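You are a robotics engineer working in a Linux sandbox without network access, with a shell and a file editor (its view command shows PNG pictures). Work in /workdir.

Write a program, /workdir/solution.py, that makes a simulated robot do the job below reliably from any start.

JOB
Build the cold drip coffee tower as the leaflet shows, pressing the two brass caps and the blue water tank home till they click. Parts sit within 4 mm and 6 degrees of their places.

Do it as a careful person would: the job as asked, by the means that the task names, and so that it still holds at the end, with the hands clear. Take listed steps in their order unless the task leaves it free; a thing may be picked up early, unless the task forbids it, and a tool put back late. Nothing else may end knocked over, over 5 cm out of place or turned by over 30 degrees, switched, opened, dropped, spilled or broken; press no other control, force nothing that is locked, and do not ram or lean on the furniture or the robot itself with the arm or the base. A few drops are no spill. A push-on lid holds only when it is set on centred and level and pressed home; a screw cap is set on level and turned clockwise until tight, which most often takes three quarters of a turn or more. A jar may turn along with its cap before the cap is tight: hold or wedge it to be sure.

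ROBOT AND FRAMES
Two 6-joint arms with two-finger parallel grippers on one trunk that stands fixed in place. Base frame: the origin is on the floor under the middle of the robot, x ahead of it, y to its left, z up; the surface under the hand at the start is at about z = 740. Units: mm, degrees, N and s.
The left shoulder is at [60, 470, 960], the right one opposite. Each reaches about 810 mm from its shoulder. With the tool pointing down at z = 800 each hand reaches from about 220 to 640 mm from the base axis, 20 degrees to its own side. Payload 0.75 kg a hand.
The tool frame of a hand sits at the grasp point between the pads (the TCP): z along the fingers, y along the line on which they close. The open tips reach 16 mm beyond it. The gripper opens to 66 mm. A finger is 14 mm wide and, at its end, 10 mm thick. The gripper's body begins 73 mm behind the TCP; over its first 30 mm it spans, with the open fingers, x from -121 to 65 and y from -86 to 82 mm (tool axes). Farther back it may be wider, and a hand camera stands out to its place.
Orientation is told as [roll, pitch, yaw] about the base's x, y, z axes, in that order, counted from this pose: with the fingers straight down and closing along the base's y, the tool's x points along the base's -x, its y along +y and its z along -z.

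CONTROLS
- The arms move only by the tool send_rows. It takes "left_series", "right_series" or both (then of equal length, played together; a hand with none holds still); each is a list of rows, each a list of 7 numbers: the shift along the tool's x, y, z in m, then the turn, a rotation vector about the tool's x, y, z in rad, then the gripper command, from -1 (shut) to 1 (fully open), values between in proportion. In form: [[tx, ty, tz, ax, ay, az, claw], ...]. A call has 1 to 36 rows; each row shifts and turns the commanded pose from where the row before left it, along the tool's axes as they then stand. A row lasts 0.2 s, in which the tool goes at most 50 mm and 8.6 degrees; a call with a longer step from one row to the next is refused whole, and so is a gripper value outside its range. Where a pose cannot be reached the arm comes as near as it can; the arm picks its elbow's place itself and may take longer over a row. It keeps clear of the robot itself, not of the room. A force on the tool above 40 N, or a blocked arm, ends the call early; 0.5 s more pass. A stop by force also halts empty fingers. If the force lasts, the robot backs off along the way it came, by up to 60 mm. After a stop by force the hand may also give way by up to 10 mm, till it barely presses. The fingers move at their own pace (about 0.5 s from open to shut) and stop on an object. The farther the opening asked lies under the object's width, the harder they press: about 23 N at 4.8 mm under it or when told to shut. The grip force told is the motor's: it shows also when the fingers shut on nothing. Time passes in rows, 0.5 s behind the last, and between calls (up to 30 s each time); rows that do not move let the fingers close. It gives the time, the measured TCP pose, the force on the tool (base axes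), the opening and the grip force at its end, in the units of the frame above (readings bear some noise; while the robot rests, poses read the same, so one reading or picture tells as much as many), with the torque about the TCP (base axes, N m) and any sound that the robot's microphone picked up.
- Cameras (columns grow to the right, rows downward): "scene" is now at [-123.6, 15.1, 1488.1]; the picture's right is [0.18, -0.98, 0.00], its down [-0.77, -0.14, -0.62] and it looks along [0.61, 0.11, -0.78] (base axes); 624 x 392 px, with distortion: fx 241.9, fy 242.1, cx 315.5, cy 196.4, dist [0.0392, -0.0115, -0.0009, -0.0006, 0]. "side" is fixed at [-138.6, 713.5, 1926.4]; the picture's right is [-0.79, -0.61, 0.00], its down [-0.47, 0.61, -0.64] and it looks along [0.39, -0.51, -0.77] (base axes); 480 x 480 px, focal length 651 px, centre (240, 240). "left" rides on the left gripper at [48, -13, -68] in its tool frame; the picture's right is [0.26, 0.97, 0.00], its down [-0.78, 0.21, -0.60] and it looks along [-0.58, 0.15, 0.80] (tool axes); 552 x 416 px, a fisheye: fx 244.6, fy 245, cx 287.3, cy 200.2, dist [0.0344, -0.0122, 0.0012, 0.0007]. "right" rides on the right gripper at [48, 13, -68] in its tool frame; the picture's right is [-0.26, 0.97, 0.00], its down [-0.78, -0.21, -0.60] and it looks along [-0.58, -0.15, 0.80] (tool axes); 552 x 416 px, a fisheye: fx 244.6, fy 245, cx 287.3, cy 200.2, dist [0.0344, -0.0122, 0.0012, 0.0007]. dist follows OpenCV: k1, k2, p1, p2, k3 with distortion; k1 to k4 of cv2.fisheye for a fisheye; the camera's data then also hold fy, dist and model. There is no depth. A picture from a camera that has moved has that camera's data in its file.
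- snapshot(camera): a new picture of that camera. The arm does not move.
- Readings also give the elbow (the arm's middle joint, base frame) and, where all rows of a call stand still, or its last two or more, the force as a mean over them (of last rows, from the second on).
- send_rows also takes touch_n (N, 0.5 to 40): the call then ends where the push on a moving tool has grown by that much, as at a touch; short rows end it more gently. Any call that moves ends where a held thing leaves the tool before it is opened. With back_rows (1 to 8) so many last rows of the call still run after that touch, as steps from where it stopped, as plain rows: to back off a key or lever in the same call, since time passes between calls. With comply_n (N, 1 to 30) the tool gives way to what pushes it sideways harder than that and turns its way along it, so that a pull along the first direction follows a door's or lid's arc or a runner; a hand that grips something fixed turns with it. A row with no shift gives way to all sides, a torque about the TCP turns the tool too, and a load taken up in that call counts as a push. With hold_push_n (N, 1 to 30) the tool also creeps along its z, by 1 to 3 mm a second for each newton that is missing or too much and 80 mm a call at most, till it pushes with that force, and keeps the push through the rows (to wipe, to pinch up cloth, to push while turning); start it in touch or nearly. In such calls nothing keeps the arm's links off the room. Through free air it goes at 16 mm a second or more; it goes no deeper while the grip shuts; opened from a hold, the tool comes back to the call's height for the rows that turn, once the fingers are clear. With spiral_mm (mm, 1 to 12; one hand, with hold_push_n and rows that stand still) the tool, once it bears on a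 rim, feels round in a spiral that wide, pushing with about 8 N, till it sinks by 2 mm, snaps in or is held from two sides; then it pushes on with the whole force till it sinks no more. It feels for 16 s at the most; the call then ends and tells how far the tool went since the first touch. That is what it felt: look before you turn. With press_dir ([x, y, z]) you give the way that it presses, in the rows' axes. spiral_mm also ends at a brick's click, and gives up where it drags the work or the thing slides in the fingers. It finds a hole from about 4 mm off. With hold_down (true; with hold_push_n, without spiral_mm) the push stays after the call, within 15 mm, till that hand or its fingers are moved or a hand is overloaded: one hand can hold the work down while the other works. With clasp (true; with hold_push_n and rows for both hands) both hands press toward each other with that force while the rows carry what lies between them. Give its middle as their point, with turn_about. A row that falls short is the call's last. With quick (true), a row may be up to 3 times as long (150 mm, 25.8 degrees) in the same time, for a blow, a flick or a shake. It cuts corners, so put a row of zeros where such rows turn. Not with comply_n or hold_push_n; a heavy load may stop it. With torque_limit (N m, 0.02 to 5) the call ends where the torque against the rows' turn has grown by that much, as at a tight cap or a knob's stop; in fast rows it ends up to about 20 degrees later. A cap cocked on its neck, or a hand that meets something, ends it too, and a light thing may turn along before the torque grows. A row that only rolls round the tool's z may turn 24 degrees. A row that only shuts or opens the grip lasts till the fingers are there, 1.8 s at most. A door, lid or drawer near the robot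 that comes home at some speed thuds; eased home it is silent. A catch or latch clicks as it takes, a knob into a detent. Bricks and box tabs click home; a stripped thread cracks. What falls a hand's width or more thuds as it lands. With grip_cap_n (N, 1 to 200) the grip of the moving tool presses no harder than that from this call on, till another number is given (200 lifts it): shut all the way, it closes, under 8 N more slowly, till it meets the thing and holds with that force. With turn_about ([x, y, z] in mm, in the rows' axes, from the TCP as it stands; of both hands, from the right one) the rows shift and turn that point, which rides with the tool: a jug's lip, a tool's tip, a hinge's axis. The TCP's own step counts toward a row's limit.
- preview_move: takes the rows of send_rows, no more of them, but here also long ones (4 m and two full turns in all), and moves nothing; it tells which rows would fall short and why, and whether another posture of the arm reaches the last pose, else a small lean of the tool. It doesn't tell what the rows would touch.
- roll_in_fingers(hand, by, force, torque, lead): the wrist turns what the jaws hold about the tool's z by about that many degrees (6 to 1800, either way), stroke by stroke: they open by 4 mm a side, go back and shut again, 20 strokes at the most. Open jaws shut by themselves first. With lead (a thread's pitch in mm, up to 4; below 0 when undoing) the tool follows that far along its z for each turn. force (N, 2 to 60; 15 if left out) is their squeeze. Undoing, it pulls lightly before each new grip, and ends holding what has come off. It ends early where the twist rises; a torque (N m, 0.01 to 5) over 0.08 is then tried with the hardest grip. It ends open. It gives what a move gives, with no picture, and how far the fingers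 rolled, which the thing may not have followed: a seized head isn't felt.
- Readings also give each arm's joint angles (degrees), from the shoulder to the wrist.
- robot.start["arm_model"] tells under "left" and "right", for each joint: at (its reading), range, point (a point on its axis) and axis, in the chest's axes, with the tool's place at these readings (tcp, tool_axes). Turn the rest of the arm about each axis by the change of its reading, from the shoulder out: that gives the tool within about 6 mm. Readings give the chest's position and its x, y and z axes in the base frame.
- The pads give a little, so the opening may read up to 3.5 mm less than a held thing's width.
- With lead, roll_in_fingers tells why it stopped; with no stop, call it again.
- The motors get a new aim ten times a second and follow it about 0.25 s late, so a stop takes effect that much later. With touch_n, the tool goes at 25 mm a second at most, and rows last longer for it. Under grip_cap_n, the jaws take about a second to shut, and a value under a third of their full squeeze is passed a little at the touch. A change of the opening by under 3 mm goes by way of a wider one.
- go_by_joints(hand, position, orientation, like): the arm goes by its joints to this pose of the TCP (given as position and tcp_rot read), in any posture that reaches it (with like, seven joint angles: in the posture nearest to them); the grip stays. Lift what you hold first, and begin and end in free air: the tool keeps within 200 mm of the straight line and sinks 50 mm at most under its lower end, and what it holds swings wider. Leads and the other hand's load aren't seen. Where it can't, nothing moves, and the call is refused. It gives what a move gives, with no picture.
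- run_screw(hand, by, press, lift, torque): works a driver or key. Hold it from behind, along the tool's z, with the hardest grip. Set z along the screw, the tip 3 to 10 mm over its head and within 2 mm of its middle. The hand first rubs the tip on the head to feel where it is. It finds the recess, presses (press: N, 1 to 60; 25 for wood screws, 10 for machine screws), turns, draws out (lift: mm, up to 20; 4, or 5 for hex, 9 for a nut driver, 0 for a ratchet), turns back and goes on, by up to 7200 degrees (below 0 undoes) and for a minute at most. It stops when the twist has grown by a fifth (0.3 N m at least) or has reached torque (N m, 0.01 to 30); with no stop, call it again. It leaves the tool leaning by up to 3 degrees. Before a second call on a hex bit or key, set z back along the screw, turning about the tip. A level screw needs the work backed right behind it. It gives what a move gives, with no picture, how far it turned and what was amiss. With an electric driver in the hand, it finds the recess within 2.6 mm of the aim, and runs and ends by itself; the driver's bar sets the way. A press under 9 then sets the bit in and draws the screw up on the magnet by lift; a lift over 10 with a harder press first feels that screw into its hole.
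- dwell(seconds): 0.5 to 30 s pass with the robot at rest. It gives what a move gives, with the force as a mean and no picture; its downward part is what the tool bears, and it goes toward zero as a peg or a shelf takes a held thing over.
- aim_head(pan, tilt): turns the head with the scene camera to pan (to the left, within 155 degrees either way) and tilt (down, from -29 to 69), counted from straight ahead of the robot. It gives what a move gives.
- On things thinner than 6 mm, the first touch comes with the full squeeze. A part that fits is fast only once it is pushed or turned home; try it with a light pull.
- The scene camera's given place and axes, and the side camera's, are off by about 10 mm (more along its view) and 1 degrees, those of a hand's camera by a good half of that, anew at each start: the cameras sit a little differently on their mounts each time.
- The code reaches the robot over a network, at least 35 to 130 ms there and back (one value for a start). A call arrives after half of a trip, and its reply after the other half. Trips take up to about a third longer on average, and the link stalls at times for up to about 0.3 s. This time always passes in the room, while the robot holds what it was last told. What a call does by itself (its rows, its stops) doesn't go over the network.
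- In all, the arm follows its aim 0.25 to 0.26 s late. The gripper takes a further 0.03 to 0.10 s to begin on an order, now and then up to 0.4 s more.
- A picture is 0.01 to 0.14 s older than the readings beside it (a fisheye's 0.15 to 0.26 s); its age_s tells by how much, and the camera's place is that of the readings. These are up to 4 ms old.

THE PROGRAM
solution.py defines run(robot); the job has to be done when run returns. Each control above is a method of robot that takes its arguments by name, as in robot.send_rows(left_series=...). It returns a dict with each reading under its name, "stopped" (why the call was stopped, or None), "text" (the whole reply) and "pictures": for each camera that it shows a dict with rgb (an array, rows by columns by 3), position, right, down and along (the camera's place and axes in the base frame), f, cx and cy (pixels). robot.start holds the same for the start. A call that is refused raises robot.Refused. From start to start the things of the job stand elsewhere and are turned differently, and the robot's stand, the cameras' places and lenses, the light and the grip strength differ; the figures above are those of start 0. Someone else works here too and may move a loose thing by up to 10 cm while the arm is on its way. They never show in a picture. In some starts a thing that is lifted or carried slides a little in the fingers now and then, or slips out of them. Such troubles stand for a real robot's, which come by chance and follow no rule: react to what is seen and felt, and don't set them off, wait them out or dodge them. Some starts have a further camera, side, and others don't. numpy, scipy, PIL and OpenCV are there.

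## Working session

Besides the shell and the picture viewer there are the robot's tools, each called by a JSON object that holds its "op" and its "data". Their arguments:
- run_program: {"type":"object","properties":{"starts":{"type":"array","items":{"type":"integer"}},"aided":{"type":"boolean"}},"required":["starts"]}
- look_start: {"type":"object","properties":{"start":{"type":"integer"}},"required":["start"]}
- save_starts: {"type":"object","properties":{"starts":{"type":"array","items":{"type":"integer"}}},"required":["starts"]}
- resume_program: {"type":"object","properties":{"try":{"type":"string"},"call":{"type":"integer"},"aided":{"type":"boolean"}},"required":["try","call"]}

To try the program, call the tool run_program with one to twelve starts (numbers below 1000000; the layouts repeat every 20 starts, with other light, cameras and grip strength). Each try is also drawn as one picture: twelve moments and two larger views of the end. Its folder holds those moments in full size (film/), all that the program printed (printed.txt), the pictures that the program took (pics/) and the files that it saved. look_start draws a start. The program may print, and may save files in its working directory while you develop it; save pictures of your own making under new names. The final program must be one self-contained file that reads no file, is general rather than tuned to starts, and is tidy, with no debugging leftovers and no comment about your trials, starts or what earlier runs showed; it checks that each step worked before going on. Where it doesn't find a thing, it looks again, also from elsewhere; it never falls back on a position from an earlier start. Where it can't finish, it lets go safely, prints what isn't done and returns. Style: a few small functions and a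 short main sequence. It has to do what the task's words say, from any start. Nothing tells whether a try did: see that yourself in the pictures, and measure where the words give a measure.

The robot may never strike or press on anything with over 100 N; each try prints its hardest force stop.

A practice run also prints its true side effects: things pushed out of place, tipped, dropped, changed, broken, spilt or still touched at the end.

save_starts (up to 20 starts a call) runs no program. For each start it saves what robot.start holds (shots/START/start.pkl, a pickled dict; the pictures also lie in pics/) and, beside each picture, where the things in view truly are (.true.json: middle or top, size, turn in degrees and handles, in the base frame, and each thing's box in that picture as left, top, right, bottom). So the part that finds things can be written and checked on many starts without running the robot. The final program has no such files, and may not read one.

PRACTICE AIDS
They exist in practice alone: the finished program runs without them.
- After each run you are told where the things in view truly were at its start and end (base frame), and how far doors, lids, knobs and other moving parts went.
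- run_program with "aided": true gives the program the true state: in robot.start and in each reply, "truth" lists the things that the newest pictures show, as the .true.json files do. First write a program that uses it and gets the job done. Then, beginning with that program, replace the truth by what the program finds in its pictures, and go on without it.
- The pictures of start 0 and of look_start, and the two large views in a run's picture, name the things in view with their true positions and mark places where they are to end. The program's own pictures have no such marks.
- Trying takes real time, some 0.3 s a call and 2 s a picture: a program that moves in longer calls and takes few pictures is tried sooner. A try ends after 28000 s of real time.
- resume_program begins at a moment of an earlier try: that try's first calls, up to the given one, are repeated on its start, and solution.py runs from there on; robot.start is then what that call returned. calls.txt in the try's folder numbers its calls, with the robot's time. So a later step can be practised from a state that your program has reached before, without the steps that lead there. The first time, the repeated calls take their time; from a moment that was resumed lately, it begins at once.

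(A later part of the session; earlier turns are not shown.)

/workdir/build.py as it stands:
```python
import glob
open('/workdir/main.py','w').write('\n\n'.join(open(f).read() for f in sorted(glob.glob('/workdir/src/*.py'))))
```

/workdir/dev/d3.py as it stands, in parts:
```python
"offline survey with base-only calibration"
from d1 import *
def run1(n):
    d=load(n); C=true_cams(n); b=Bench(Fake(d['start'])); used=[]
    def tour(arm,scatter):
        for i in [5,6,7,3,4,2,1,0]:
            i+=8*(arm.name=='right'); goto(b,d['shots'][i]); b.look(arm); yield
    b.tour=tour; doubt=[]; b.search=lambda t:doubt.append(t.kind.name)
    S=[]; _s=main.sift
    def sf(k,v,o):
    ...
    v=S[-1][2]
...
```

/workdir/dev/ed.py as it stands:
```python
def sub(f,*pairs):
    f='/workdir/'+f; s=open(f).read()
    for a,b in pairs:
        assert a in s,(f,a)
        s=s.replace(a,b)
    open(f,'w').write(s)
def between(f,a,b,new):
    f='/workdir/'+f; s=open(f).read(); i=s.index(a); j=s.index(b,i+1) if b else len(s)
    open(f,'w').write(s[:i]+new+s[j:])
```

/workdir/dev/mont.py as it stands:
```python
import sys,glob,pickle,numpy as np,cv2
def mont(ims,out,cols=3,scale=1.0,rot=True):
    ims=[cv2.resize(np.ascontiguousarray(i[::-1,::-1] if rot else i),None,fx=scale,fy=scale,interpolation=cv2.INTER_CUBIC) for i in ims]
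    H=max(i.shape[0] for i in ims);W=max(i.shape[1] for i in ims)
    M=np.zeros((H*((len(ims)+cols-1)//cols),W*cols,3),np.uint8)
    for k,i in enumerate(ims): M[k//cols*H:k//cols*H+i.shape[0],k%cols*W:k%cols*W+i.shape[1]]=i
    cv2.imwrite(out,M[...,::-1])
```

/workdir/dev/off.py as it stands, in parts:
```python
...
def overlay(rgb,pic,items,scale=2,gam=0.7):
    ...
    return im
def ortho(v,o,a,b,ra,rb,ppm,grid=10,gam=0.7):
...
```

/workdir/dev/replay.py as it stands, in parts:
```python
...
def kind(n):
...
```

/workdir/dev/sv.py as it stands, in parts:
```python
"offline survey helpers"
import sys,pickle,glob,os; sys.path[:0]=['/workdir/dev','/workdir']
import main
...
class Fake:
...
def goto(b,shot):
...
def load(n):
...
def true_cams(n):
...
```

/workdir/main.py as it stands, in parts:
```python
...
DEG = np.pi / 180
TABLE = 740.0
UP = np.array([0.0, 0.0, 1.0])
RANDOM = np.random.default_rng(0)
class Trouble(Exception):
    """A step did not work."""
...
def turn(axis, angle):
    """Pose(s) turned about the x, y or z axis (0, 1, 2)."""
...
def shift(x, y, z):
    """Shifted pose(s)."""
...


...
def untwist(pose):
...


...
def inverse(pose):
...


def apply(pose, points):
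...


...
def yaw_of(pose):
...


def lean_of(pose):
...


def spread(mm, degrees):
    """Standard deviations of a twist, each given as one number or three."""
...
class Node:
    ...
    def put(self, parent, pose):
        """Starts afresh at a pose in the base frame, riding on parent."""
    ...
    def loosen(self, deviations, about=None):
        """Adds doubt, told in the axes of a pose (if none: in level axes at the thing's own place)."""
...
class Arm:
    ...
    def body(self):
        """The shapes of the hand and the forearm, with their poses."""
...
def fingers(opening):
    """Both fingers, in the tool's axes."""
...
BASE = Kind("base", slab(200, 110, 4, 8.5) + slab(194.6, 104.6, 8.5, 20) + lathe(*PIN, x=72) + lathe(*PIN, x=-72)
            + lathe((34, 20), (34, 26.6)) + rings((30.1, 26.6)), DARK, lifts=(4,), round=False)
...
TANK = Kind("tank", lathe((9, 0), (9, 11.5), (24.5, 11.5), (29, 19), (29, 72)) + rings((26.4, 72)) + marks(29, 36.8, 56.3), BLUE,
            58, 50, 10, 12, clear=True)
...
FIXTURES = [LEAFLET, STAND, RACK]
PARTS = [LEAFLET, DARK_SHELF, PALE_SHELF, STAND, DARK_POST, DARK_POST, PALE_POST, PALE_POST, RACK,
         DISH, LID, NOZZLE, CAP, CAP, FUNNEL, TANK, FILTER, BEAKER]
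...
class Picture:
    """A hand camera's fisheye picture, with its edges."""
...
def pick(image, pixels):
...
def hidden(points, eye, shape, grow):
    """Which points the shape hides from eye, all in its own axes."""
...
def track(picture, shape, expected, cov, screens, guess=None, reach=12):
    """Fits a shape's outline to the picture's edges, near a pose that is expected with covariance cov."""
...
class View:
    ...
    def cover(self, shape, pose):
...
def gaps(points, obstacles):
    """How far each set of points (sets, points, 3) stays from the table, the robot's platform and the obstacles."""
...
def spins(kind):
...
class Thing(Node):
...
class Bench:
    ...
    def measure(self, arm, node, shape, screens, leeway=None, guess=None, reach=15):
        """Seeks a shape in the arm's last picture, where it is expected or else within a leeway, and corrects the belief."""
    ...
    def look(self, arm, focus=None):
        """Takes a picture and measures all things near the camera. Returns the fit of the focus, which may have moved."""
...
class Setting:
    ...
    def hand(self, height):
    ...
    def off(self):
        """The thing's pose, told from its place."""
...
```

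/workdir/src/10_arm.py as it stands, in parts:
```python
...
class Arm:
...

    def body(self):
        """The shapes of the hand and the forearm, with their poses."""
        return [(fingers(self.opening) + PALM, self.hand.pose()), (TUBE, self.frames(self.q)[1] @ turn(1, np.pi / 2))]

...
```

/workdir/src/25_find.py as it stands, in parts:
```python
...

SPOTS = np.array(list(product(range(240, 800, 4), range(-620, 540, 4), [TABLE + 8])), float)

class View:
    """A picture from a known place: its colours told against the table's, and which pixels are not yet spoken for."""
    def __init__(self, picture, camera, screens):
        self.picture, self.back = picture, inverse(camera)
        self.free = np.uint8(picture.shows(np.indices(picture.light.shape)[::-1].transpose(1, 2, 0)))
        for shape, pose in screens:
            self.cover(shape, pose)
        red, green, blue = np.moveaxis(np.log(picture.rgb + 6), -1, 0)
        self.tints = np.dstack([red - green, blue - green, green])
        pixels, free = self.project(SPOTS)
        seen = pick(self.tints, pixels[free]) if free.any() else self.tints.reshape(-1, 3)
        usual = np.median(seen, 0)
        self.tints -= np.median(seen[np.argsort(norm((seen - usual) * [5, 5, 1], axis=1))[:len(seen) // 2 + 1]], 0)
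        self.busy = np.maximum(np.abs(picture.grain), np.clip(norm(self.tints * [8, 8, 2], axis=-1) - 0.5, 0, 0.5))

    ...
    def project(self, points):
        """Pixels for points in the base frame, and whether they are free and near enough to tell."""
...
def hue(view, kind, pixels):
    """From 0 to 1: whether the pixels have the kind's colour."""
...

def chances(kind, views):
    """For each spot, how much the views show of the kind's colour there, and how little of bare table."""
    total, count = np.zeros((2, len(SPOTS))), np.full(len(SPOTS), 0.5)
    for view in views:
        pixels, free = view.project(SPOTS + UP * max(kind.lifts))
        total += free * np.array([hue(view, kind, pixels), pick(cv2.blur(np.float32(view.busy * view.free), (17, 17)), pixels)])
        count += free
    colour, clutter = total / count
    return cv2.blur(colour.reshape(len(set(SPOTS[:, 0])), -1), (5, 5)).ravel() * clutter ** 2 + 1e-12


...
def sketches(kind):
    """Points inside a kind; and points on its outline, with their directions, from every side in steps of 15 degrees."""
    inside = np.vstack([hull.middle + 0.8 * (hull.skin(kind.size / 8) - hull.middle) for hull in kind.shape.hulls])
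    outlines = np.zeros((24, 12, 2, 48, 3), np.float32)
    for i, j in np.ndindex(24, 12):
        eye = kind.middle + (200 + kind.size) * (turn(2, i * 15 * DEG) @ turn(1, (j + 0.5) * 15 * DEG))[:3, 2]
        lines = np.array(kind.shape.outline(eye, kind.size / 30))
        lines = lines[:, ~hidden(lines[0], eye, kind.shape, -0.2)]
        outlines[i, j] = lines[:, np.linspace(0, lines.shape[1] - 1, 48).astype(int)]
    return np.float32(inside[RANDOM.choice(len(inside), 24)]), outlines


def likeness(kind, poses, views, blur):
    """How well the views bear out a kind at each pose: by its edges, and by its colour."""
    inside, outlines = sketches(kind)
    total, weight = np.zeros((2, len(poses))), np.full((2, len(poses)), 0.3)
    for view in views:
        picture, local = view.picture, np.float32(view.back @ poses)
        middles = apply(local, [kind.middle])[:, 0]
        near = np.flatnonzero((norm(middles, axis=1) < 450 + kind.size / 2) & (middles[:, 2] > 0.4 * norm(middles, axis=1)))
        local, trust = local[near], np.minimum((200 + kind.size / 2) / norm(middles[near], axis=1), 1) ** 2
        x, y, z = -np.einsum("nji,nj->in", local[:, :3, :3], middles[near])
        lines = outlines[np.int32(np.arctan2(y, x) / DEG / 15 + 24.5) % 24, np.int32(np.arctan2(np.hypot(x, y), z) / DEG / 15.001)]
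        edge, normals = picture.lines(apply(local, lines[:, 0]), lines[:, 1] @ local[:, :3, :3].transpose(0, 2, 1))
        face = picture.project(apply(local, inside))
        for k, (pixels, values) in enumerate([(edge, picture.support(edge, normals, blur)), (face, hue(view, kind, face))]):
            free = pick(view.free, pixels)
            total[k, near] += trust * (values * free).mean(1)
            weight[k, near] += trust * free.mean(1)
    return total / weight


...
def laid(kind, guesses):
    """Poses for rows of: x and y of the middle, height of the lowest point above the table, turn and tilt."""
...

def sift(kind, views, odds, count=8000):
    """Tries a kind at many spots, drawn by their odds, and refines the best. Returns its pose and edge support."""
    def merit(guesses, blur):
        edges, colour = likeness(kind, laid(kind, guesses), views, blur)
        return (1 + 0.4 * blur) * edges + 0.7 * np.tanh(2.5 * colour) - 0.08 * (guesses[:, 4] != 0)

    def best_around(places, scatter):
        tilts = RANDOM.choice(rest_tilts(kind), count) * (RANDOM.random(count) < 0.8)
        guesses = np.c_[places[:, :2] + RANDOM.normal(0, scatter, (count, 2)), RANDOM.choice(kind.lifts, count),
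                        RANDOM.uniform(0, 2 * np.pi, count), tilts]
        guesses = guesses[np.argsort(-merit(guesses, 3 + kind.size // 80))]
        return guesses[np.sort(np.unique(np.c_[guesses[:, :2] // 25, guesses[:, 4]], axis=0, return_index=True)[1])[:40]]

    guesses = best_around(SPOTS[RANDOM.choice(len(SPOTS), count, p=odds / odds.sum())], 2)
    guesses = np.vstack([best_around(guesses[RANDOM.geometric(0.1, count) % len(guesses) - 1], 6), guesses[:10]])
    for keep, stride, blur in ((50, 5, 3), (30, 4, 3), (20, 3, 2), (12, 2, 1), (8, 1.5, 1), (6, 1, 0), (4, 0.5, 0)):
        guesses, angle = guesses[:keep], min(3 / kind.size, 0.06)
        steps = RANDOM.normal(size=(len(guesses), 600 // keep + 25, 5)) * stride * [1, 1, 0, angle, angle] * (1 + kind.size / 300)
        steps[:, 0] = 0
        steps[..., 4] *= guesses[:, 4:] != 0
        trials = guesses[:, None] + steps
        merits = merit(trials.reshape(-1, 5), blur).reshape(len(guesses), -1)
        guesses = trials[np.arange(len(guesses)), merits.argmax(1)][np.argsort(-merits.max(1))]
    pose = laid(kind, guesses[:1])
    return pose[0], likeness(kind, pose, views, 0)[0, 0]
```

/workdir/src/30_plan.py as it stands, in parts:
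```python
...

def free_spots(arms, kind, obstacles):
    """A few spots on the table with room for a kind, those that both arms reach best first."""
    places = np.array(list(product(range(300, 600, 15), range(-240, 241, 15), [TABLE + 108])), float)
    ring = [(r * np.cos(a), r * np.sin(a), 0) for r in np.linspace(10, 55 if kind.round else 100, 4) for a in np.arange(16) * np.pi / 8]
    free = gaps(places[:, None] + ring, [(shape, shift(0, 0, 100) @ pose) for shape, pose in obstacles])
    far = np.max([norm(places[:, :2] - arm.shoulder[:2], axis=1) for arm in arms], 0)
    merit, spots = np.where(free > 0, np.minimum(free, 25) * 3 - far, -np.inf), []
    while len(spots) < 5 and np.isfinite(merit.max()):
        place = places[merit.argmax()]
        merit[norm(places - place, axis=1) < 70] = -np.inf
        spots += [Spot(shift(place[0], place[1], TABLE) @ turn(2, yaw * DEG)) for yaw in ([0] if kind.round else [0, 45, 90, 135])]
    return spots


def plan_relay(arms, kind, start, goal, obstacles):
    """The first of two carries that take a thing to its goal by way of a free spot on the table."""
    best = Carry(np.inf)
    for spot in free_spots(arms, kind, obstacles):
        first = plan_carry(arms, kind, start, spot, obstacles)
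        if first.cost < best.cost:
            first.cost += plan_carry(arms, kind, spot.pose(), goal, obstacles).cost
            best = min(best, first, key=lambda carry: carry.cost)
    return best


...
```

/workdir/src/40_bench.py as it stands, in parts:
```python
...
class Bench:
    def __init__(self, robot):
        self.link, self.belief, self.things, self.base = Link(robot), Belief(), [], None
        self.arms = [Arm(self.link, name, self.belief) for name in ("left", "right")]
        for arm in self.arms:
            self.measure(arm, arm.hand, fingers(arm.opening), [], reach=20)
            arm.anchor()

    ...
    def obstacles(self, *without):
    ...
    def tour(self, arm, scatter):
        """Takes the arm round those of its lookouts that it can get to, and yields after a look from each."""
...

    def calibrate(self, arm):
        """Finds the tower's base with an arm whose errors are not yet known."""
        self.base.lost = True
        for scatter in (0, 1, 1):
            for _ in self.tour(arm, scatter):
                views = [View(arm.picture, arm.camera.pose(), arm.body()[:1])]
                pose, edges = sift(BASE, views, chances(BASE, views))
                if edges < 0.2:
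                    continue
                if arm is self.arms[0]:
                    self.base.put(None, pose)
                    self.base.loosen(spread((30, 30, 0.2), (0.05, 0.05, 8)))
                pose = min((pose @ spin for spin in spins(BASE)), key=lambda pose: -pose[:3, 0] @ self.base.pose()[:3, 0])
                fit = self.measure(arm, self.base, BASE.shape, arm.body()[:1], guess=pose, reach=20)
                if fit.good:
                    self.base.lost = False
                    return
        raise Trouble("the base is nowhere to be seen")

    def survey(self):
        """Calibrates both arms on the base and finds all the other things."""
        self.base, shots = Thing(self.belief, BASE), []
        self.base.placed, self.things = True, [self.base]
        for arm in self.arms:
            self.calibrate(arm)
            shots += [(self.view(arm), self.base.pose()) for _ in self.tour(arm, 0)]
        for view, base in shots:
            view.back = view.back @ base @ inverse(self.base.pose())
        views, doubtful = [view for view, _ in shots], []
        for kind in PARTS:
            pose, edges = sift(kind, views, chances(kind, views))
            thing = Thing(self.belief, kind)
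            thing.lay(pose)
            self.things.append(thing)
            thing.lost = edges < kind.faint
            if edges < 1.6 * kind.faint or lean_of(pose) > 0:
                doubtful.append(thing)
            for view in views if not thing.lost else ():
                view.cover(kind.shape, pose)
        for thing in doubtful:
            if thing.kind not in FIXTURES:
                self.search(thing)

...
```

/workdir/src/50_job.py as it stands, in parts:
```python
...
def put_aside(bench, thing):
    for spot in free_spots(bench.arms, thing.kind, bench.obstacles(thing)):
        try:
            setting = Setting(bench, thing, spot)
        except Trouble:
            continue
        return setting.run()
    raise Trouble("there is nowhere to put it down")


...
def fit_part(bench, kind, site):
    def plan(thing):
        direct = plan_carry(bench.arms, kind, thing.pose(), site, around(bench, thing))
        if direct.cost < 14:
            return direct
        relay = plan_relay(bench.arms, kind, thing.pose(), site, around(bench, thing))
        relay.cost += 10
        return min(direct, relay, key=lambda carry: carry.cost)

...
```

```bash
cd /workdir && python3 - <<'E'
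import sys; sys.path[:0]=['/workdir/dev']
from ed import *
sub('src/25_find.py',('''        lines = lines[:, ~hidden(lines[0], eye, kind.shape, -0.2)]
''','''        behind = hidden(lines[0], eye, kind.shape, -0.2)
        lines = lines[:, behind == behind.all()]
'''))
E
python3 build.py; cd dev; export OMP_NUM_THREADS=1 OPENBLAS_NUM_THREADS=1; cat > d4.py <<'E'
"single-view base detection, uncalibrated"
from d1 import *
for n in map(int,sys.argv[1:]):
    d=load(n); C=true_cams(n); tb=[p for k,p in C['things'] if k=='base'][0]
    for i in (5,6,7,13,14,15):
        b=Bench(Fake(d['start'])); arm=goto(b,d['shots'][i]); b.look(arm); views=[View(arm.picture,arm.camera.pose(),arm.body()[:1])]
        pose,e=sift(BASE,views,chances(BASE,views)); l=likeness(BASE,pose[None],views,3)[:,0]
        base=Thing(b.belief,BASE); base.put(None,pose); base.loosen(spread((30,30,.2),(.05,.05,8)))
        def er(): 
            a=inverse(arm.camera.pose())@base.pose(); t=inverse(C[i]['cam'])@tb; u=min((untwist(inverse(t)@a@s) for s in spins(BASE)),key=lambda u:norm(u[3:])); return f'{norm(u[:3]):.0f}/{norm(u[3:])/DEG:.1f}'
        e0=er(); fit=b.measure(arm,base,BASE.shape,arm.body()[:1],reach=20)
        print(n,i,f'edges {e:.2f}',l,e0,f'-> fit {fit.support:.2f}/{fit.count}',er(),flush=True)
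E
(python3 d4.py 104 100 106 109 > ../v/d1a.txt 2>&1 &  python3 d4.py 110 118 114 117 > ../v/d1b.txt 2>&1; wait); cat ../v/d1a.txt ../v/d1b.txt
```

```text
104 5 edges 0.45 [0.33 0.39] 4/1.5 -> fit 0.00/0 4/1.5
104 6 edges 0.41 [0.25 0.19] 476/67.2 -> fit 0.00/0 476/67.2
104 7 edges 0.52 [0.38 0.35] 13/3.3 -> fit 0.00/0 13/3.3
104 13 edges 0.71 [0.52 0.57] 2/1.5 -> fit 0.91/415 1/0.8
104 14 edges 0.69 [0.51 0.51] 1/2.0 -> fit 0.91/512 1/1.4
104 15 edges 0.50 [0.38 0.44] 8/2.4 -> fit 0.91/303 1/0.7
100 5 edges 0.61 [0.48 0.51] 9/5.0 -> fit 0.91/446 1/0.4
100 6 edges 0.52 [0.4  0.37] 6/5.4 -> fit 0.88/332 1/0.8
100 7 edges 0.57 [0.46 0.38] 4/4.1 -> fit 0.84/503 1/0.5
100 13 edges 0.69 [0.51 0.53] 3/3.5 -> fit 0.00/0 3/3.5
100 14 edges 0.61 [0.49 0.33] 6/5.3 -> fit 0.00/0 6/5.3
100 15 edges 0.49 [0.37 0.3 ] 22/3.0 -> fit 0.00/0 22/3.0
106 5 edges 0.65 [0.48 0.49] 8/4.1 -> fit 0.92/422 1/0.8
106 6 edges 0.58 [0.44 0.51] 5/3.7 -> fit 0.88/435 1/0.5
106 7 edges 0.58 [0.47 0.39] 13/4.3 -> fit 0.86/534 1/0.6
106 13 edges 0.70 [0.53 0.52] 1/1.6 -> fit 0.00/0 1/1.6
106 14 edges 0.67 [0.51 0.25] 1/1.5 -> fit 0.00/0 1/1.5
106 15 edges 0.66 [0.54 0.22] 2/4.1 -> fit 0.00/0 2/4.1
109 5 edges 0.59 [0.44 0.52] 9/3.1 -> fit 0.00/0 9/3.1
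109 6 edges 0.48 [0.36 0.39] 8/2.9 -> fit 0.00/0 8/2.9
109 7 edges 0.40 [0.28 0.38] 27/2.2 -> fit 0.00/0 27/2.2
109 13 edges 0.73 [0.52 0.52] 0/1.8 -> fit 0.00/0 0/1.8
109 14 edges 0.56 [0.45 0.26] 2/2.4 -> fit 0.00/0 2/2.4
109 15 edges 0.58 [0.45 0.46] 14/1.4 -> fit 0.00/0 14/1.4
110 5 edges 0.62 [0.48 0.43] 9/3.4 -> fit 0.91/529 1/0.4
110 6 edges 0.45 [0.31 0.41] 3/3.2 -> fit 0.90/201 7/1.4
110 7 edges 0.58 [0.44 0.42] 3/3.7 -> fit 0.87/435 3/0.5
110 13 edges 0.69 [0.53 0.45] 3/0.9 -> fit 0.95/353 0/0.2
110 14 edges 0.73 [0.53 0.47] 1/0.6 -> fit 0.93/477 0/0.6
110 15 edges 0.57 [0.4  0.23] 3/1.5 -> fit 0.93/251 1/0.5
118 5 edges 0.66 [0.49 0.5 ] 4/2.0 -> fit 0.00/0 4/2.0
118 6 edges 0.30 [0.19 0.28] 515/75.7 -> fit 0.00/0 515/75.7
118 7 edges 0.58 [0.41 0.48] 12/3.0 -> fit 0.00/0 12/3.0
118 13 edges 0.71 [0.53 0.51] 1/1.3 -> fit 0.00/0 1/1.3
118 14 edges 0.58 [0.43 0.38] 2/1.7 -> fit 0.00/0 2/1.7
118 15 edges 0.66 [0.5  0.41] 2/0.8 -> fit 0.00/0 2/0.8
114 5 edges 0.71 [0.54 0.5 ] 2/1.9 -> fit 0.00/0 2/1.9
114 6 edges 0.31 [0.25 0.37] 74/85.6 -> fit 0.00/0 74/85.6
114 7 edges 0.65 [0.48 0.45] 1/1.2 -> fit 0.00/0 1/1.2
114 13 edges 0.69 [0.52 0.48] 3/2.0 -> fit 0.00/0 3/2.0
114 14 edges 0.54 [0.46 0.29] 8/2.2 -> fit 0.00/0 8/2.2
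114 15 edges 0.60 [0.48 0.35] 12/2.9 -> fit 0.00/0 12/2.9
117 5 edges 0.51 [0.39 0.4 ] 11/3.0 -> fit 0.00/0 11/3.0
117 6 edges 0.38 [0.32 0.28] 15/2.2 -> fit 0.00/0 15/2.2
117 7 edges 0.53 [0.4 0.4] 19/2.8 -> fit 0.00/0 19/2.8
117 13 edges 0.68 [0.51 0.56] 4/1.5 -> fit 0.00/0 4/1.5
117 14 edges 0.55 [0.41 0.48] 6/2.7 -> fit 0.00/0 6/2.7
117 15 edges 0.61 [0.46 0.5 ] 6/2.0 -> fit 0.00/0 6/2.0
```

```bash
cd /workdir && python3 - <<'E'
import sys; sys.path[:0]=['/workdir/dev']
from ed import *
sub('src/10_arm.py',('''    def body(self):''','''    def jaws(self):
        return [(fingers(self.opening), self.hand.pose())]

    def body(self):'''))
sub('src/40_bench.py',('arm.body()[:1]','arm.jaws()'))
between('src/40_bench.py','    def calibrate','    def survey','''    def calibrate(self, arm):
        """Finds the tower's base with an arm whose errors are not yet known."""
        base, base.lost = self.base, True
        for scatter in (0, 1, 1):
            for _ in self.tour(arm, scatter):
                view = View(arm.picture, arm.camera.pose(), arm.jaws())
                rough = view.back @ sift(BASE, [view], chances(BASE, [view]))[0]
                jaws = [(shape, view.back @ pose) for shape, pose in arm.jaws()]
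                fit = track(arm.picture, BASE.shape, rough, np.diag(spread(10, 4) ** 2), jaws, reach=20)
                if fit.support < 0.7 or fit.count < 200:
                    continue
                pose = arm.camera.pose() @ fit.pose
                if arm is self.arms[0]:
                    base.put(None, shift(*pose[:2, 3], TABLE) @ turn(2, yaw_of(pose)))
                    base.loosen(spread((30, 30, 0.2), (0.05, 0.05, 8)))
                guess = max(pose @ spins(BASE), key=lambda pose: pose[:3, 0] @ base.pose()[:3, 0])
                base.lost = not self.measure(arm, base, BASE.shape, arm.jaws(), guess=guess, reach=3).good
                if not base.lost:
                    return
        raise Trouble("the base is nowhere to be seen")

''')
sub('src/40_bench.py',('        base, base.lost = self.base, True\n','        base = self.base\n        base.lost = True\n'))
E
python3 build.py; cd dev; export OMP_NUM_THREADS=1 OPENBLAS_NUM_THREADS=1; (python3 d3.py 104 100 > ../v/d1a.txt 2>&1 &  python3 d3.py 110 118 > ../v/d1b.txt 2>&1; wait); cat ../v/d1a.txt ../v/d1b.txt
```

```text
104 base sifts [np.float64(0.45), np.float64(0.71)] err [-2.  2. -0.] tilt 0/0 doubt ['pale post', 'tank', 'filter', 'beaker']
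    llet:0.60 delf:0.74([-1 2 0]) pelf:0.75([-2 3 0]) sand:0.82 dost:0.62([-1 -1 0]) dost:0.66([-1 -2 0]) post:0.57([-1 -1 0]) post:0.55([-2 -0 0]) rack:0.64 dish:0.77([-1 2 0]) llid:0.57([-3 3 0]) nzle:0.71([-0 3 0]) ccap:0.69([-2 2 0]) ccap:0.60([-0 3 0]) fnel:0.54([-2 2 0]) tank:0.27([119 1011  16] tilt 161/90 BAD) fter:0.47([-0 2 0]) bker:0.35([-4 1 0])
    false llet:0.45 delf:0.43 pelf:0.40 sand:0.19 dost:0.28 post:0.50 rack:0.56 dish:0.49 llid:0.21 nzle:0.47 ccap:0.59 fnel:0.28 tank:0.29 fter:0.50 bker:0.38
100 base sifts [np.float64(0.61), np.float64(0.68)] err [ 6.  5. -0.] tilt 0/0 doubt ['nozzle', 'tank', 'filter']
    llet:0.66 delf:0.71([7 6 0] BAD) pelf:0.73([7 6 0] BAD) sand:0.77 dost:0.68([5 7 0] BAD) dost:0.69([3 6 0]) post:0.64([6 6 0] BAD) post:0.61([5 7 0] BAD) rack:0.74 dish:0.85([7 5 0] BAD) llid:0.69([3 5 0]) nzle:0.66([7 5 -0] tilt 48/50 BAD) ccap:0.74([6 5 0] BAD) ccap:0.70([6 3 0]) fnel:0.56([5 3 0]) tank:0.30([141 905  9] tilt 18/90 BAD) fter:0.47([4 4 0]) bker:0.44([8 6 0] BAD)
    false llet:0.46 delf:0.50 pelf:0.52 sand:0.29 dost:0.26 post:0.51 rack:0.31 dish:0.25 llid:0.25 nzle:0.53 ccap:0.52 fnel:0.38 tank:0.28 fter:0.50 bker:0.29
110 base sifts [np.float64(0.62), np.float64(0.69)] err [ 0.  1. -0.] tilt 0/0 doubt ['beaker']
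    llet:0.63 delf:0.74([0 3 0]) pelf:0.71([2 3 0]) sand:0.75 dost:0.73([-1 1 0]) dost:0.70([-0 0 0]) post:0.62([-0 1 0]) post:0.63([-0 1 0]) rack:0.69 dish:0.77([1 0 0]) llid:0.61([-0 1 0]) nzle:0.73([-0 3 0]) ccap:0.65([0 1 0]) ccap:0.64([-0 2 0]) fnel:0.68([1 1 0]) tank:0.59([3 4 0]) fter:0.58([1 1 0]) bker:0.36([2 0 0])
    false llet:0.56 delf:0.45 pelf:0.25 sand:0.19 dost:0.22 post:0.39 rack:0.23 dish:0.51 llid:0.21 nzle:0.52 ccap:0.23 fnel:0.46 tank:0.26 fter:0.55 bker:0.26
118 base sifts [np.float64(0.67), np.float64(0.72)] err [ 4. -0. -0.] tilt 0/0 doubt ['cap', 'cap', 'tank', 'filter', 'beaker']
    llet:0.69 delf:0.77([1 1 0]) pelf:0.79([1 -0 0]) sand:0.82 dost:0.73([7 -3 0]) dost:0.71([9 -3 0] BAD) post:0.66([4 -3 0]) post:0.64([5 -3 0]) rack:0.73 dish:0.71([9 -2 0] BAD) llid:0.74([5 -2 0]) nzle:0.70([1 1 0]) ccap:0.52([3 2 0]) ccap:0.43([2 2 0]) fnel:0.66([7 -1 0]) tank:0.54([1 1 1] tilt 39/39) fter:0.54([197 -221  0] BAD) bker:0.32([7 -1 0])
    false llet:0.54 delf:0.48 pelf:0.51 sand:0.18 dost:0.27 post:0.50 rack:0.28 dish:0.34 llid:0.22 nzle:0.44 ccap:0.21 fnel:0.54 tank:0.29 fter:0.44 bker:0.36
```

```bash
cd /workdir/dev; export OMP_NUM_THREADS=1 OPENBLAS_NUM_THREADS=1; cat > d5.py <<'E'
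"false candidates"
from d1 import *
def prep(n):
    f=f'../v/prep{n}.pkl'; d=load(n)
    if not os.path.exists(f):
        b=Bench(Fake(d['start']))
        def tour(arm,scatter):
            for i in [5,6,7,3,4,2,1,0]:
                i+=8*(arm.name=='right'); goto(b,d['shots'][i]); b.look(arm); b.i=i; yield
        b.tour=tour; b.base=Thing(b.belief,BASE); b.things=[b.base]; out={}
        for arm in b.arms:
            b.calibrate(arm)
            for _ in tour(arm,0): out[b.i]=(arm.camera.pose(),arm.hand.pose(),b.base.pose())
        B=b.base.pose(); pickle.dump(([(B@inverse(out[i][2])@out[i][0],B@inverse(out[i][2])@out[i][1]) for i in range(16)],B),open(f,'wb'))
    cams,B=pickle.load(open(f,'rb'))
    return d,[View(Picture(s['data']),c,[(fingers(s['opening']),h),(BASE.shape,B)]) for s,(c,h) in zip(d['shots'],cams)],B
if __name__=='__main__':
  for n in map(int,sys.argv[1:]):
    d,views,B=prep(n); found=[(BASE,B)]
    for k in PARTS:
        pose,e=sift(k,views,chances(k,views)); found.append((k,pose))
        for v in views: v.cover(k.shape,pose)
    for k in dict.fromkeys(PARTS):
        pose,e=sift(k,views,chances(k,views)); c=apply(pose,k.middle); o=min(found,key=lambda f:norm(apply(f[1],f[0].middle)-c))
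        print(n,k.name,likeness(k,pose[None],views,0)[:,0],c.round(),round(lean_of(pose)/DEG),o[0].name,round(norm(apply(o[1],o[0].middle)-c)))
E
(python3 d5.py 104 > ../v/d1a.txt 2>&1 &  python3 d5.py 118 > ../v/d1b.txt 2>&1; wait); cat ../v/d1a.txt ../v/d1b.txt
```

```text
104 leaflet [0.45 0.51] [ 723. -634.  870.] 0 leaflet 294
104 dark shelf [0.43 0.37] [226. 434. 744.] 0 beaker 175
104 pale shelf [0.33 0.21] [ 563. -371.  758.] 0 pale shelf 24
104 stand [0.59 0.  ] [ 497. -357.  751.] 0 dark shelf 9
104 dark post [0.28 0.55] [315. 525. 812.] 0 tank 94
104 pale post [0.52 0.28] [ 562. -371.  779.] 139 pale shelf 32
104 rack [0.56 0.02] [511. 545. 746.] 0 tank 115
104 dish [0.21 0.25] [476.  69. 748.] 0 filter 8
104 lid [0.21 0.41] [318. 543. 753.] 0 tank 91
104 nozzle [0.48 0.12] [ 515. -360.  756.] 68 dark shelf 19
104 cap [0.62 0.07] [333. -10. 750.] 0 cap 2
104 funnel [0.29 0.26] [ 557. -356.  770.] 0 pale shelf 36
104 tank [0.33 0.47] [432. 541. 777.] 19 tank 30
104 filter [0.5  0.43] [621. -50. 754.] 0 dish 16
104 beaker [0.21 0.48] [ 316. -361.  775.] 0 cap 28
118 leaflet [0.51 0.64] [ 339. -223.  870.] 0 cap 131
118 dark shelf [0.48 0.41] [240. 405. 758.] 0 beaker 198
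118 pale shelf [0.33 0.2 ] [ 548. -390.  758.] 0 pale shelf 33
118 stand [0.24 0.28] [296. 197. 751.] 0 funnel 172
118 dark post [0.27 0.59] [327. 522. 812.] 0 beaker 204
118 pale post [0.47 0.25] [ 558. -369.  780.] 49 pale shelf 38
118 rack [0.27 0.28] [384. 491. 746.] 0 beaker 152
118 dish [0.5  0.13] [654. 291. 748.] 0 dish 10
118 lid [0.22 0.45] [328. 541. 753.] 0 beaker 219
118 nozzle [0.43 0.16] [ 521. -396.  756.] 68 dark shelf 30
118 cap [0.23 0.28] [777. 160. 750.] 0 rack 143
118 funnel [0.31 0.2 ] [ 567. -393.  770.] 0 pale shelf 18
118 tank [0.31 0.51] [400. 544. 776.] 25 beaker 197
118 filter [0.42 0.53] [354. 301. 754.] 0 beaker 91
118 beaker [0.4  0.51] [ 290. -357.  779.] 172 cap 32
```

```bash
cd /workdir && python3 - <<'E'
import sys; sys.path[:0]=['/workdir/dev']
from ed import *
sub('src/25_find.py',('SPOTS = np.array(list(product(range(240, 800, 4), range(-620, 540, 4), [TABLE + 8])), float)','SPOTS = np.stack(np.meshgrid(np.arange(200, 800, 4), np.arange(-640, 600, 4), TABLE, indexing="ij"), -1)[:, :, 0]'))
between('src/25_find.py','def chances','@cache','''def from_above(views, images, height):
    """The mean of what some images, one for each view, show at every spot."""
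    total, count = 0, 0.3
    for view, image in zip(views, images):
        pixels, free = view.project(SPOTS + UP * height)
        total, count = total + free * pick(image, pixels), count + free
    return np.float32(total / count)


def table_top(views):
    """For each spot, how far it is inside the table's edge."""
    bare = from_above(views, [cv2.blur(view.busy, (9, 9)) < 0.12 for view in views], 0) > 0.5
    patches = cv2.findContours(cv2.morphologyEx(np.uint8(bare), cv2.MORPH_OPEN, np.ones((9, 9))), cv2.RETR_EXTERNAL, cv2.CHAIN_APPROX_NONE)[0]
    outline = cv2.convexHull(np.vstack([patch for patch in patches if cv2.contourArea(patch) > 1000] or patches))
    return 4 * cv2.distanceTransform(cv2.fillConvexPoly(np.zeros(bare.shape, np.uint8), outline, 1), cv2.DIST_L2, 3)


def chances(kind, views):
    """For each spot, how much the views show of the kind's colour there, and how little of bare table."""
    height = max(kind.lifts) + 8
    colour = from_above(views, [hue(kind, view.tints) for view in views], height)
    clutter = from_above(views, [cv2.blur(view.busy * view.free, (17, 17)) for view in views], height)
    return cv2.blur(colour, (5, 5)) * clutter ** 2 + 1e-12


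''')
between('src/25_find.py','def hue','def from_above','''def hue(kind, tints):
    """From 0 to 1: whether tints are the kind's."""
    return 1 / (1 + (((tints - kind.tint[0]) / kind.tint[1]) ** 2).sum(-1) / 6) ** 2


''')
sub('src/25_find.py',('hue(view, kind, face)','hue(kind, pick(view.tints, face))'),
('self.busy = np.maximum(np.abs(picture.grain), np.clip(norm(self.tints * [8, 8, 2], axis=-1) - 0.5, 0, 0.5))','self.busy = np.float32(np.maximum(np.abs(picture.grain), np.clip(norm(self.tints * [8, 8, 2], axis=-1) - 0.5, 0, 0.5)))'),
('def sift(kind, views, odds, count=8000):\n    """Tries a kind at many spots, drawn by their odds, and refines the best.','def sift(kind, views, table, obstacles, count=8000):\n    """Tries a kind at many likely spots on the table, clear of the obstacles, and refines the best.'),
('''        edges, colour = likeness(kind, laid(kind, guesses), views, blur)
        return (1 + 0.4 * blur) * edges + 0.7 * np.tanh(2.5 * colour) - 0.08 * (guesses[:, 4] != 0)
''','''        poses = laid(kind, guesses)
        edges, colour = likeness(kind, poses, views, blur)
        overlap = np.maximum(-gaps(apply(poses, sketches(kind)[0]), obstacles) - blur, 0)
        return (1 + 0.4 * blur) * edges + 0.7 * np.tanh(2.5 * colour) - 0.08 * (guesses[:, 4] != 0) - 0.2 * overlap
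'''),
('''    guesses = best_around(SPOTS[RANDOM.choice(len(SPOTS), count, p=odds / odds.sum())], 2)
''','''    odds = np.float64(chances(kind, views)[table > 0])
    guesses = best_around(RANDOM.choice(SPOTS[table > 0], count, p=odds / odds.sum()), 2)
'''))
sub('src/40_bench.py',('sift(BASE, [view], chances(BASE, [view]))','sift(BASE, [view], self.table, [])'),('sift(kind, views, chances(kind, views))','sift(kind, views, self.table, self.obstacles())'),
('''        for arm in self.arms:
            self.measure(arm, arm.hand''','''        self.table = np.ones(SPOTS.shape[:2])
        for arm in self.arms:
            self.measure(arm, arm.hand'''),
('''        for kind in PARTS:
''','''        self.table = table_top(views)
        for kind in PARTS:
'''))
E
python3 build.py; cd dev; export OMP_NUM_THREADS=1 OPENBLAS_NUM_THREADS=1; cat > d6.py <<'E'
from d5 import *
if len(sys.argv)>1:
    for n in map(int,sys.argv[1:]): prep(n)
    sys.exit()
ims=[]
for n in STARTS:
    d,views,B=prep(n); bare=from_above(views,[cv2.blur(v.busy,(9,9))<0.12 for v in views],0); T=table_top(views)
    im=np.dstack([bare*255,bare*255,(T>0)*200]).astype(np.uint8)
    for t in d['truth']: cv2.circle(im,(int((t['centre'][1]+640)/4),int((t['centre'][0]-200)/4)),2,(255,0,0),-1)
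    ims.append(im); S=SPOTS[T>0]; print(n,S.min(0),S.max(0),'min inside',min(T[int((t['centre'][0]-200)/4),int((t['centre'][1]+640)/4)] for t in d['truth']))
mont(ims,'../v/a.png',2,2)
E
(python3 d6.py 100 106 109 & python3 d6.py 110 114 117; wait); python3 d6.py
```

```text
100 [ 272. -616.  740.] [796. 512. 740.] min inside 0.0
104 [ 264. -612.  740.] [796. 508. 740.] min inside 19.1
106 [ 268. -608.  740.] [796. 508. 740.] min inside 19.1
109 [ 224. -640.  740.] [796. 416. 740.] min inside 0.0
110 [ 268. -608.  740.] [796. 512. 740.] min inside 57.3
114 [ 276. -612.  740.] [796. 512. 740.] min inside 15.28
117 [ 268. -616.  740.] [796. 512. 740.] min inside 26.74
118 [ 268. -616.  740.] [796. 508. 740.] min inside 0.0
```

View /workdir/v/a.png

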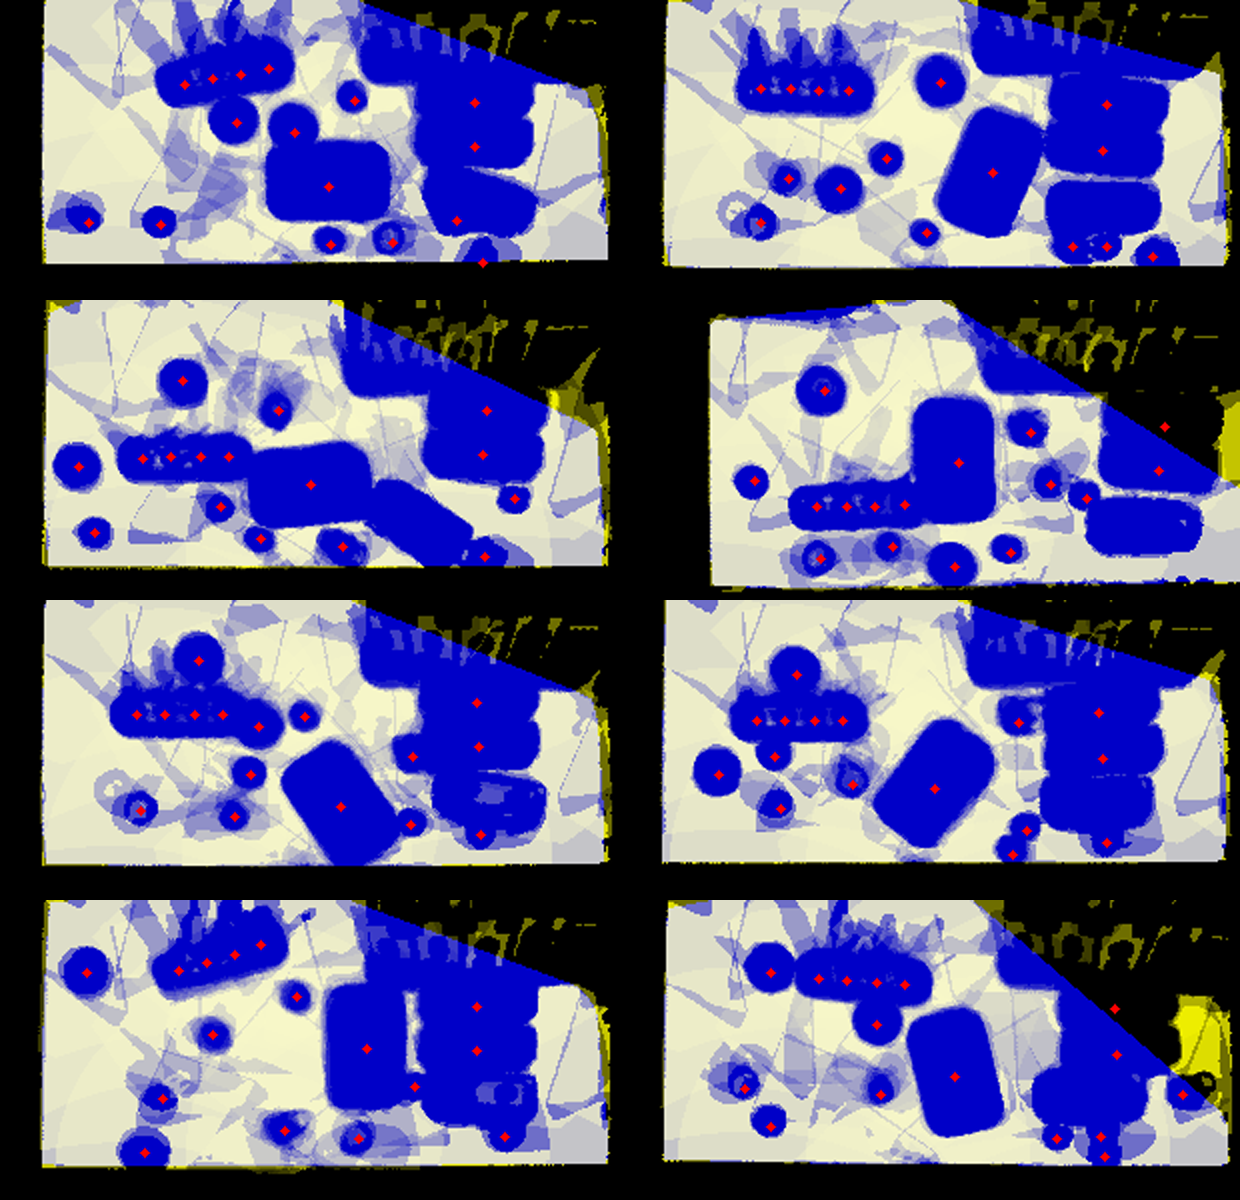

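```bash
cd /workdir && python3 - <<'E'
import sys; sys.path[:0]=['/workdir/dev']
from ed import *
between('src/25_find.py','def table_top','def chances','''def table_top(views):
    """The least and the greatest x and y of the table."""
    bare = from_above(views, [cv2.blur(view.busy, (9, 9)) < 0.12 for view in views], 0) > 0.5
    bare = SPOTS[cv2.morphologyEx(np.uint8(bare), cv2.MORPH_OPEN, np.ones((13, 13))) > 0][:, :2]
    return bare.min(0) - 8, bare.max(0) + 8


def within(table, places, margin=0):
    return ((places[..., :2] > table[0] + margin) & (places[..., :2] < table[1] - margin)).all(-1)


''')
sub('src/25_find.py',('[table > 0]','[within(table, SPOTS)]'),(' - 0.2 * overlap',' - 0.2 * overlap + within(table, guesses)'))
sub('src/40_bench.py',('self.table = np.ones(SPOTS.shape[:2])','self.table = SPOTS[0, 0, :2], SPOTS[-1, -1, :2]'))
sub('src/30_plan.py',('def free_spots(arms, kind, obstacles)','def free_spots(arms, kind, table, obstacles)'),('np.where(free > 0, np','np.where((free > 0) & within(table, places, 55 if kind.round else 100), np'),
('def plan_relay(arms, kind, start, goal, obstacles)','def plan_relay(arms, kind, start, goal, table, obstacles)'),('in free_spots(arms, kind, obstacles)','in free_spots(arms, kind, table, obstacles)'))
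sub('src/50_job.py',('free_spots(bench.arms, thing.kind, ','free_spots(bench.arms, thing.kind, bench.table, '),('plan_relay(bench.arms, kind, thing.pose(), site, ','plan_relay(bench.arms, kind, thing.pose(), site, bench.table, '))
between('dev/d5.py',"if __name__",None,'''if __name__=='__main__':
  for n in map(int,sys.argv[1:]):
    d,views,B=prep(n); found=[(BASE,B)]; T=table_top(views); obs=lambda:[(k.shape,p) for k,p in found]; line=f'{n} {T[0]} {T[1]}'; off=apply(B,[0,0,19])-[t for t in d['truth'] if 'base' in t['name']][0]['centre']
    for k in PARTS:
        pose,e=sift(k,views,T,obs()); found.append((k,pose)); s='' if k in FIXTURES else err(d,k,shift(*-off)@pose)
        line+=f' {k.name[0]}{k.name[-3:]}:{e:.2f}'+(f'({s})' if 'BAD' in s or (s and not s.endswith('0/0')) or 'tilt 1' in s else '')
        for v in views: v.cover(k.shape,pose)
    print(line); line='    false'
    for k in dict.fromkeys(PARTS):
        if k in FIXTURES: continue
        pose,e=sift(k,views,T,obs()); c=apply(pose,k.middle); o=min(found,key=lambda f:norm(apply(f[1],f[0].middle)-c))
        line+=f' {k.name[0]}{k.name[-3:]}:{e:.2f}'
        if e>.3: line+=f'(c{likeness(k,pose[None],views,0)[1,0]:.2f} {c.round()} t{round(lean_of(pose)/DEG)} {o[0].name} {round(norm(apply(o[1],o[0].middle)-c))})'
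    print(line,flush=True)
''')
E
python3 build.py; cd dev; export OMP_NUM_THREADS=1 OPENBLAS_NUM_THREADS=1; (python3 d5.py 104 100 > ../v/d1a.txt 2>&1 &  python3 d5.py 118 106 > ../v/d1b.txt 2>&1; wait); cat ../v/d1a.txt ../v/d1b.txt
```

```text
104 [ 256. -620.] [804. 516.] llet:0.60 delf:0.74 pelf:0.75 sand:0.82 dost:0.63 dost:0.67 post:0.57 post:0.53 rack:0.63 dish:0.78 llid:0.57 nzle:0.71 ccap:0.70 ccap:0.59 fnel:0.55 tank:0.40(err [-12.  -4.   9.] tilt 23/90 BAD) fter:0.48 bker:0.36
    false delf:0.31(c0.22 [ 516. -383.  744.] t0 dark shelf 31) pelf:0.47(c0.06 [ 599. -380.  744.] t0 pale shelf 20) dost:0.21 post:0.40(c0.27 [ 563. -359.  779.] t138 pale shelf 34) dish:0.24 llid:0.24 nzle:0.30 ccap:0.28 fnel:0.43(c0.17 [ 555. -367.  776.] t113 pale shelf 37) tank:0.09 fter:0.27 bker:0.34(c0.47 [ 298. -303.  782.] t163 nozzle 25)
100 [ 264. -624.] [804. 520.] llet:0.66 delf:0.71 pelf:0.73 sand:0.77 dost:0.69 dost:0.71 post:0.63 post:0.61 rack:0.74 dish:0.85 llid:0.69 nzle:0.65(err [ 1.  0. -0.] tilt 48/50) ccap:0.74 ccap:0.70 fnel:0.55 tank:0.43(err [2. 0. 1.] tilt 89/90) fter:0.48 bker:0.43
    false delf:0.35(c0.19 [ 529. -348.  744.] t0 dark shelf 23) pelf:0.31(c0.16 [ 595. -346.  744.] t0 pale shelf 16) dost:0.17 post:0.39(c0.15 [ 549. -342.  751.] t90 dark shelf 38) dish:0.22 llid:0.53(c0.23 [552. 127. 753.] t0 lid 7) nzle:0.37(c0.14 [ 541. -333.  754.] t56 dark shelf 32) ccap:0.27 fnel:0.31(c0.21 [ 579. -331.  771.] t51 pale shelf 27) tank:0.09 fter:0.30(c0.70 [592. 154. 754.] t118 lid 41) bker:0.17
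118 [ 260. -624.] [804. 516.] llet:0.69 delf:0.77 pelf:0.79 sand:0.82 dost:0.73 dost:0.68 post:0.66 post:0.65 rack:0.73 dish:0.71 llid:0.74 nzle:0.71 ccap:0.52 ccap:0.43 fnel:0.66 tank:0.55(err [-2.  2.  2.] tilt 40/39) fter:0.42 bker:0.33
    false delf:0.30(c0.23 [ 525. -390.  744.] t0 dark shelf 37) pelf:0.59(c0.00 [433. -44. 744.] t0 base 36) dost:0.20 post:0.37(c0.21 [ 558. -410.  783.] t147 pale shelf 40) dish:0.29 llid:0.31(c0.41 [268. 385. 769.] t96 filter 121) nzle:0.35(c0.14 [ 532. -406.  755.] t66 dark shelf 43) ccap:0.33(c0.16 [ 530. -376.  754.] t68 dark shelf 44) fnel:0.44(c0.13 [ 551. -381.  775.] t110 pale shelf 36) tank:0.09 fter:0.33(c0.54 [633. 293. 754.] t173 dish 30) bker:0.27
106 [ 260. -612.] [804. 512.] llet:0.62 delf:0.74 pelf:0.76 sand:0.74 dost:0.63 dost:0.60 post:0.72 post:0.70 rack:0.71 dish:0.62 llid:0.54 nzle:0.80 ccap:0.73 ccap:0.68 fnel:0.69 tank:0.32(err [4. 7. 8.] tilt 0/90 BAD) fter:0.48 bker:0.41
    false delf:0.28 pelf:0.40(c0.17 [ 576. -375.  744.] t0 pale shelf 15) dost:0.23 post:0.49(c0.28 [ 548. -381.  786.] t153 pale shelf 40) dish:0.16 llid:0.27 nzle:0.36(c0.14 [ 517. -354.  754.] t56 dark shelf 33) ccap:0.53(c0.23 [ 401. -429.  750.] t0 cap 4) fnel:0.45(c0.13 [ 546. -357.  775.] t111 pale shelf 37) tank:0.13 fter:0.27 bker:0.26
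```

```bash
cd /workdir/dev; export OMP_NUM_THREADS=1 OPENBLAS_NUM_THREADS=1; cat > d7.py <<'E'
from d5 import *
import off
ims=[]
for n in (104,106,100):
    d,views,B=prep(n); t=[t for t in d['truth'] if t['name']=='blue water tank'][0]; c=np.array(t['centre']); T=(c[:2]-25,c[:2]+25)
    _r=main.rest_tilts; main.rest_tilts=lambda k:[np.pi/2]; R=[sift(TANK,views,T,[]) for _ in range(2)]; main.rest_tilts=_r; R+=[sift(TANK,views,T,[]) for _ in range(2)]
    for pose,e in R: print(n,likeness(TANK,pose[None],views,0)[:,0],likeness(TANK,pose[None],views,3)[:,0],err(d,TANK,pose))
    pose=R[0][0]; k=0
    for i,v in enumerate(views):
        px,f=v.project(apply(pose,[TANK.middle]))
        if f[0] and k<3:
            k+=1; im=off.overlay(d['shots'][i]['data']['rgb'],v.picture,[(TANK.shape,v.back@pose,[])],3); a=(np.clip(px[0],60,[492,356])*3-180).astype(int); ims.append(im[a[1]:a[1]+360,a[0]:a[0]+360])
    ims+=[ims[-1]*0]*(3-k)
C=true_cams(100); d=load(100); P=[p for k,p in C['things'] if 'shelf' in k]; o=(P[0][:3,3]+P[1][:3,3])/2-[0,0,1]
for i in (8,9,11): ims.append(off.ortho(dict(data=d['shots'][i]['data'],cam=C[i]['cam']),o,P[0][:3,0],P[0][:3,1],(-100,100),(-100,100),1.8)[::-1,::-1])
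mont(ims,'../v/a.png',3)
E
python3 d7.py
```

```text
104 [0.37 0.35] [0.16 0.35] err [1. 2. 2.] tilt 92/90
104 [0.37 0.35] [0.16 0.35] err [0. 1. 2.] tilt 91/90
104 [0.26 0.33] [0.17 0.33] err [-8.  6.  8.] tilt 0/90 BAD
104 [0.37 0.34] [0.16 0.34] err [1. 2. 2.] tilt 92/90
106 [0.43 0.37] [0.17 0.37] err [-2.  2.  1.] tilt 90/90
106 [0.45 0.33] [0.19 0.33] err [-4.  2.  2.] tilt 88/90
106 [0.32 0.41] [0.18 0.41] err [1. 8. 8.] tilt 0/90 BAD
106 [0.33 0.39] [0.18 0.39] err [0. 8. 8.] tilt 0/90 BAD
100 [0.45 0.35] [0.19 0.35] err [8. 4. 1.] tilt 89/90 BAD
100 [0.42 0.37] [0.19 0.37] err [10.  4.  1.] tilt 90/90 BAD
100 [0.44 0.35] [0.19 0.35] err [9. 4. 1.] tilt 89/90 BAD
100 [0.42 0.37] [0.19 0.37] err [9. 4. 1.] tilt 89/90 BAD
```

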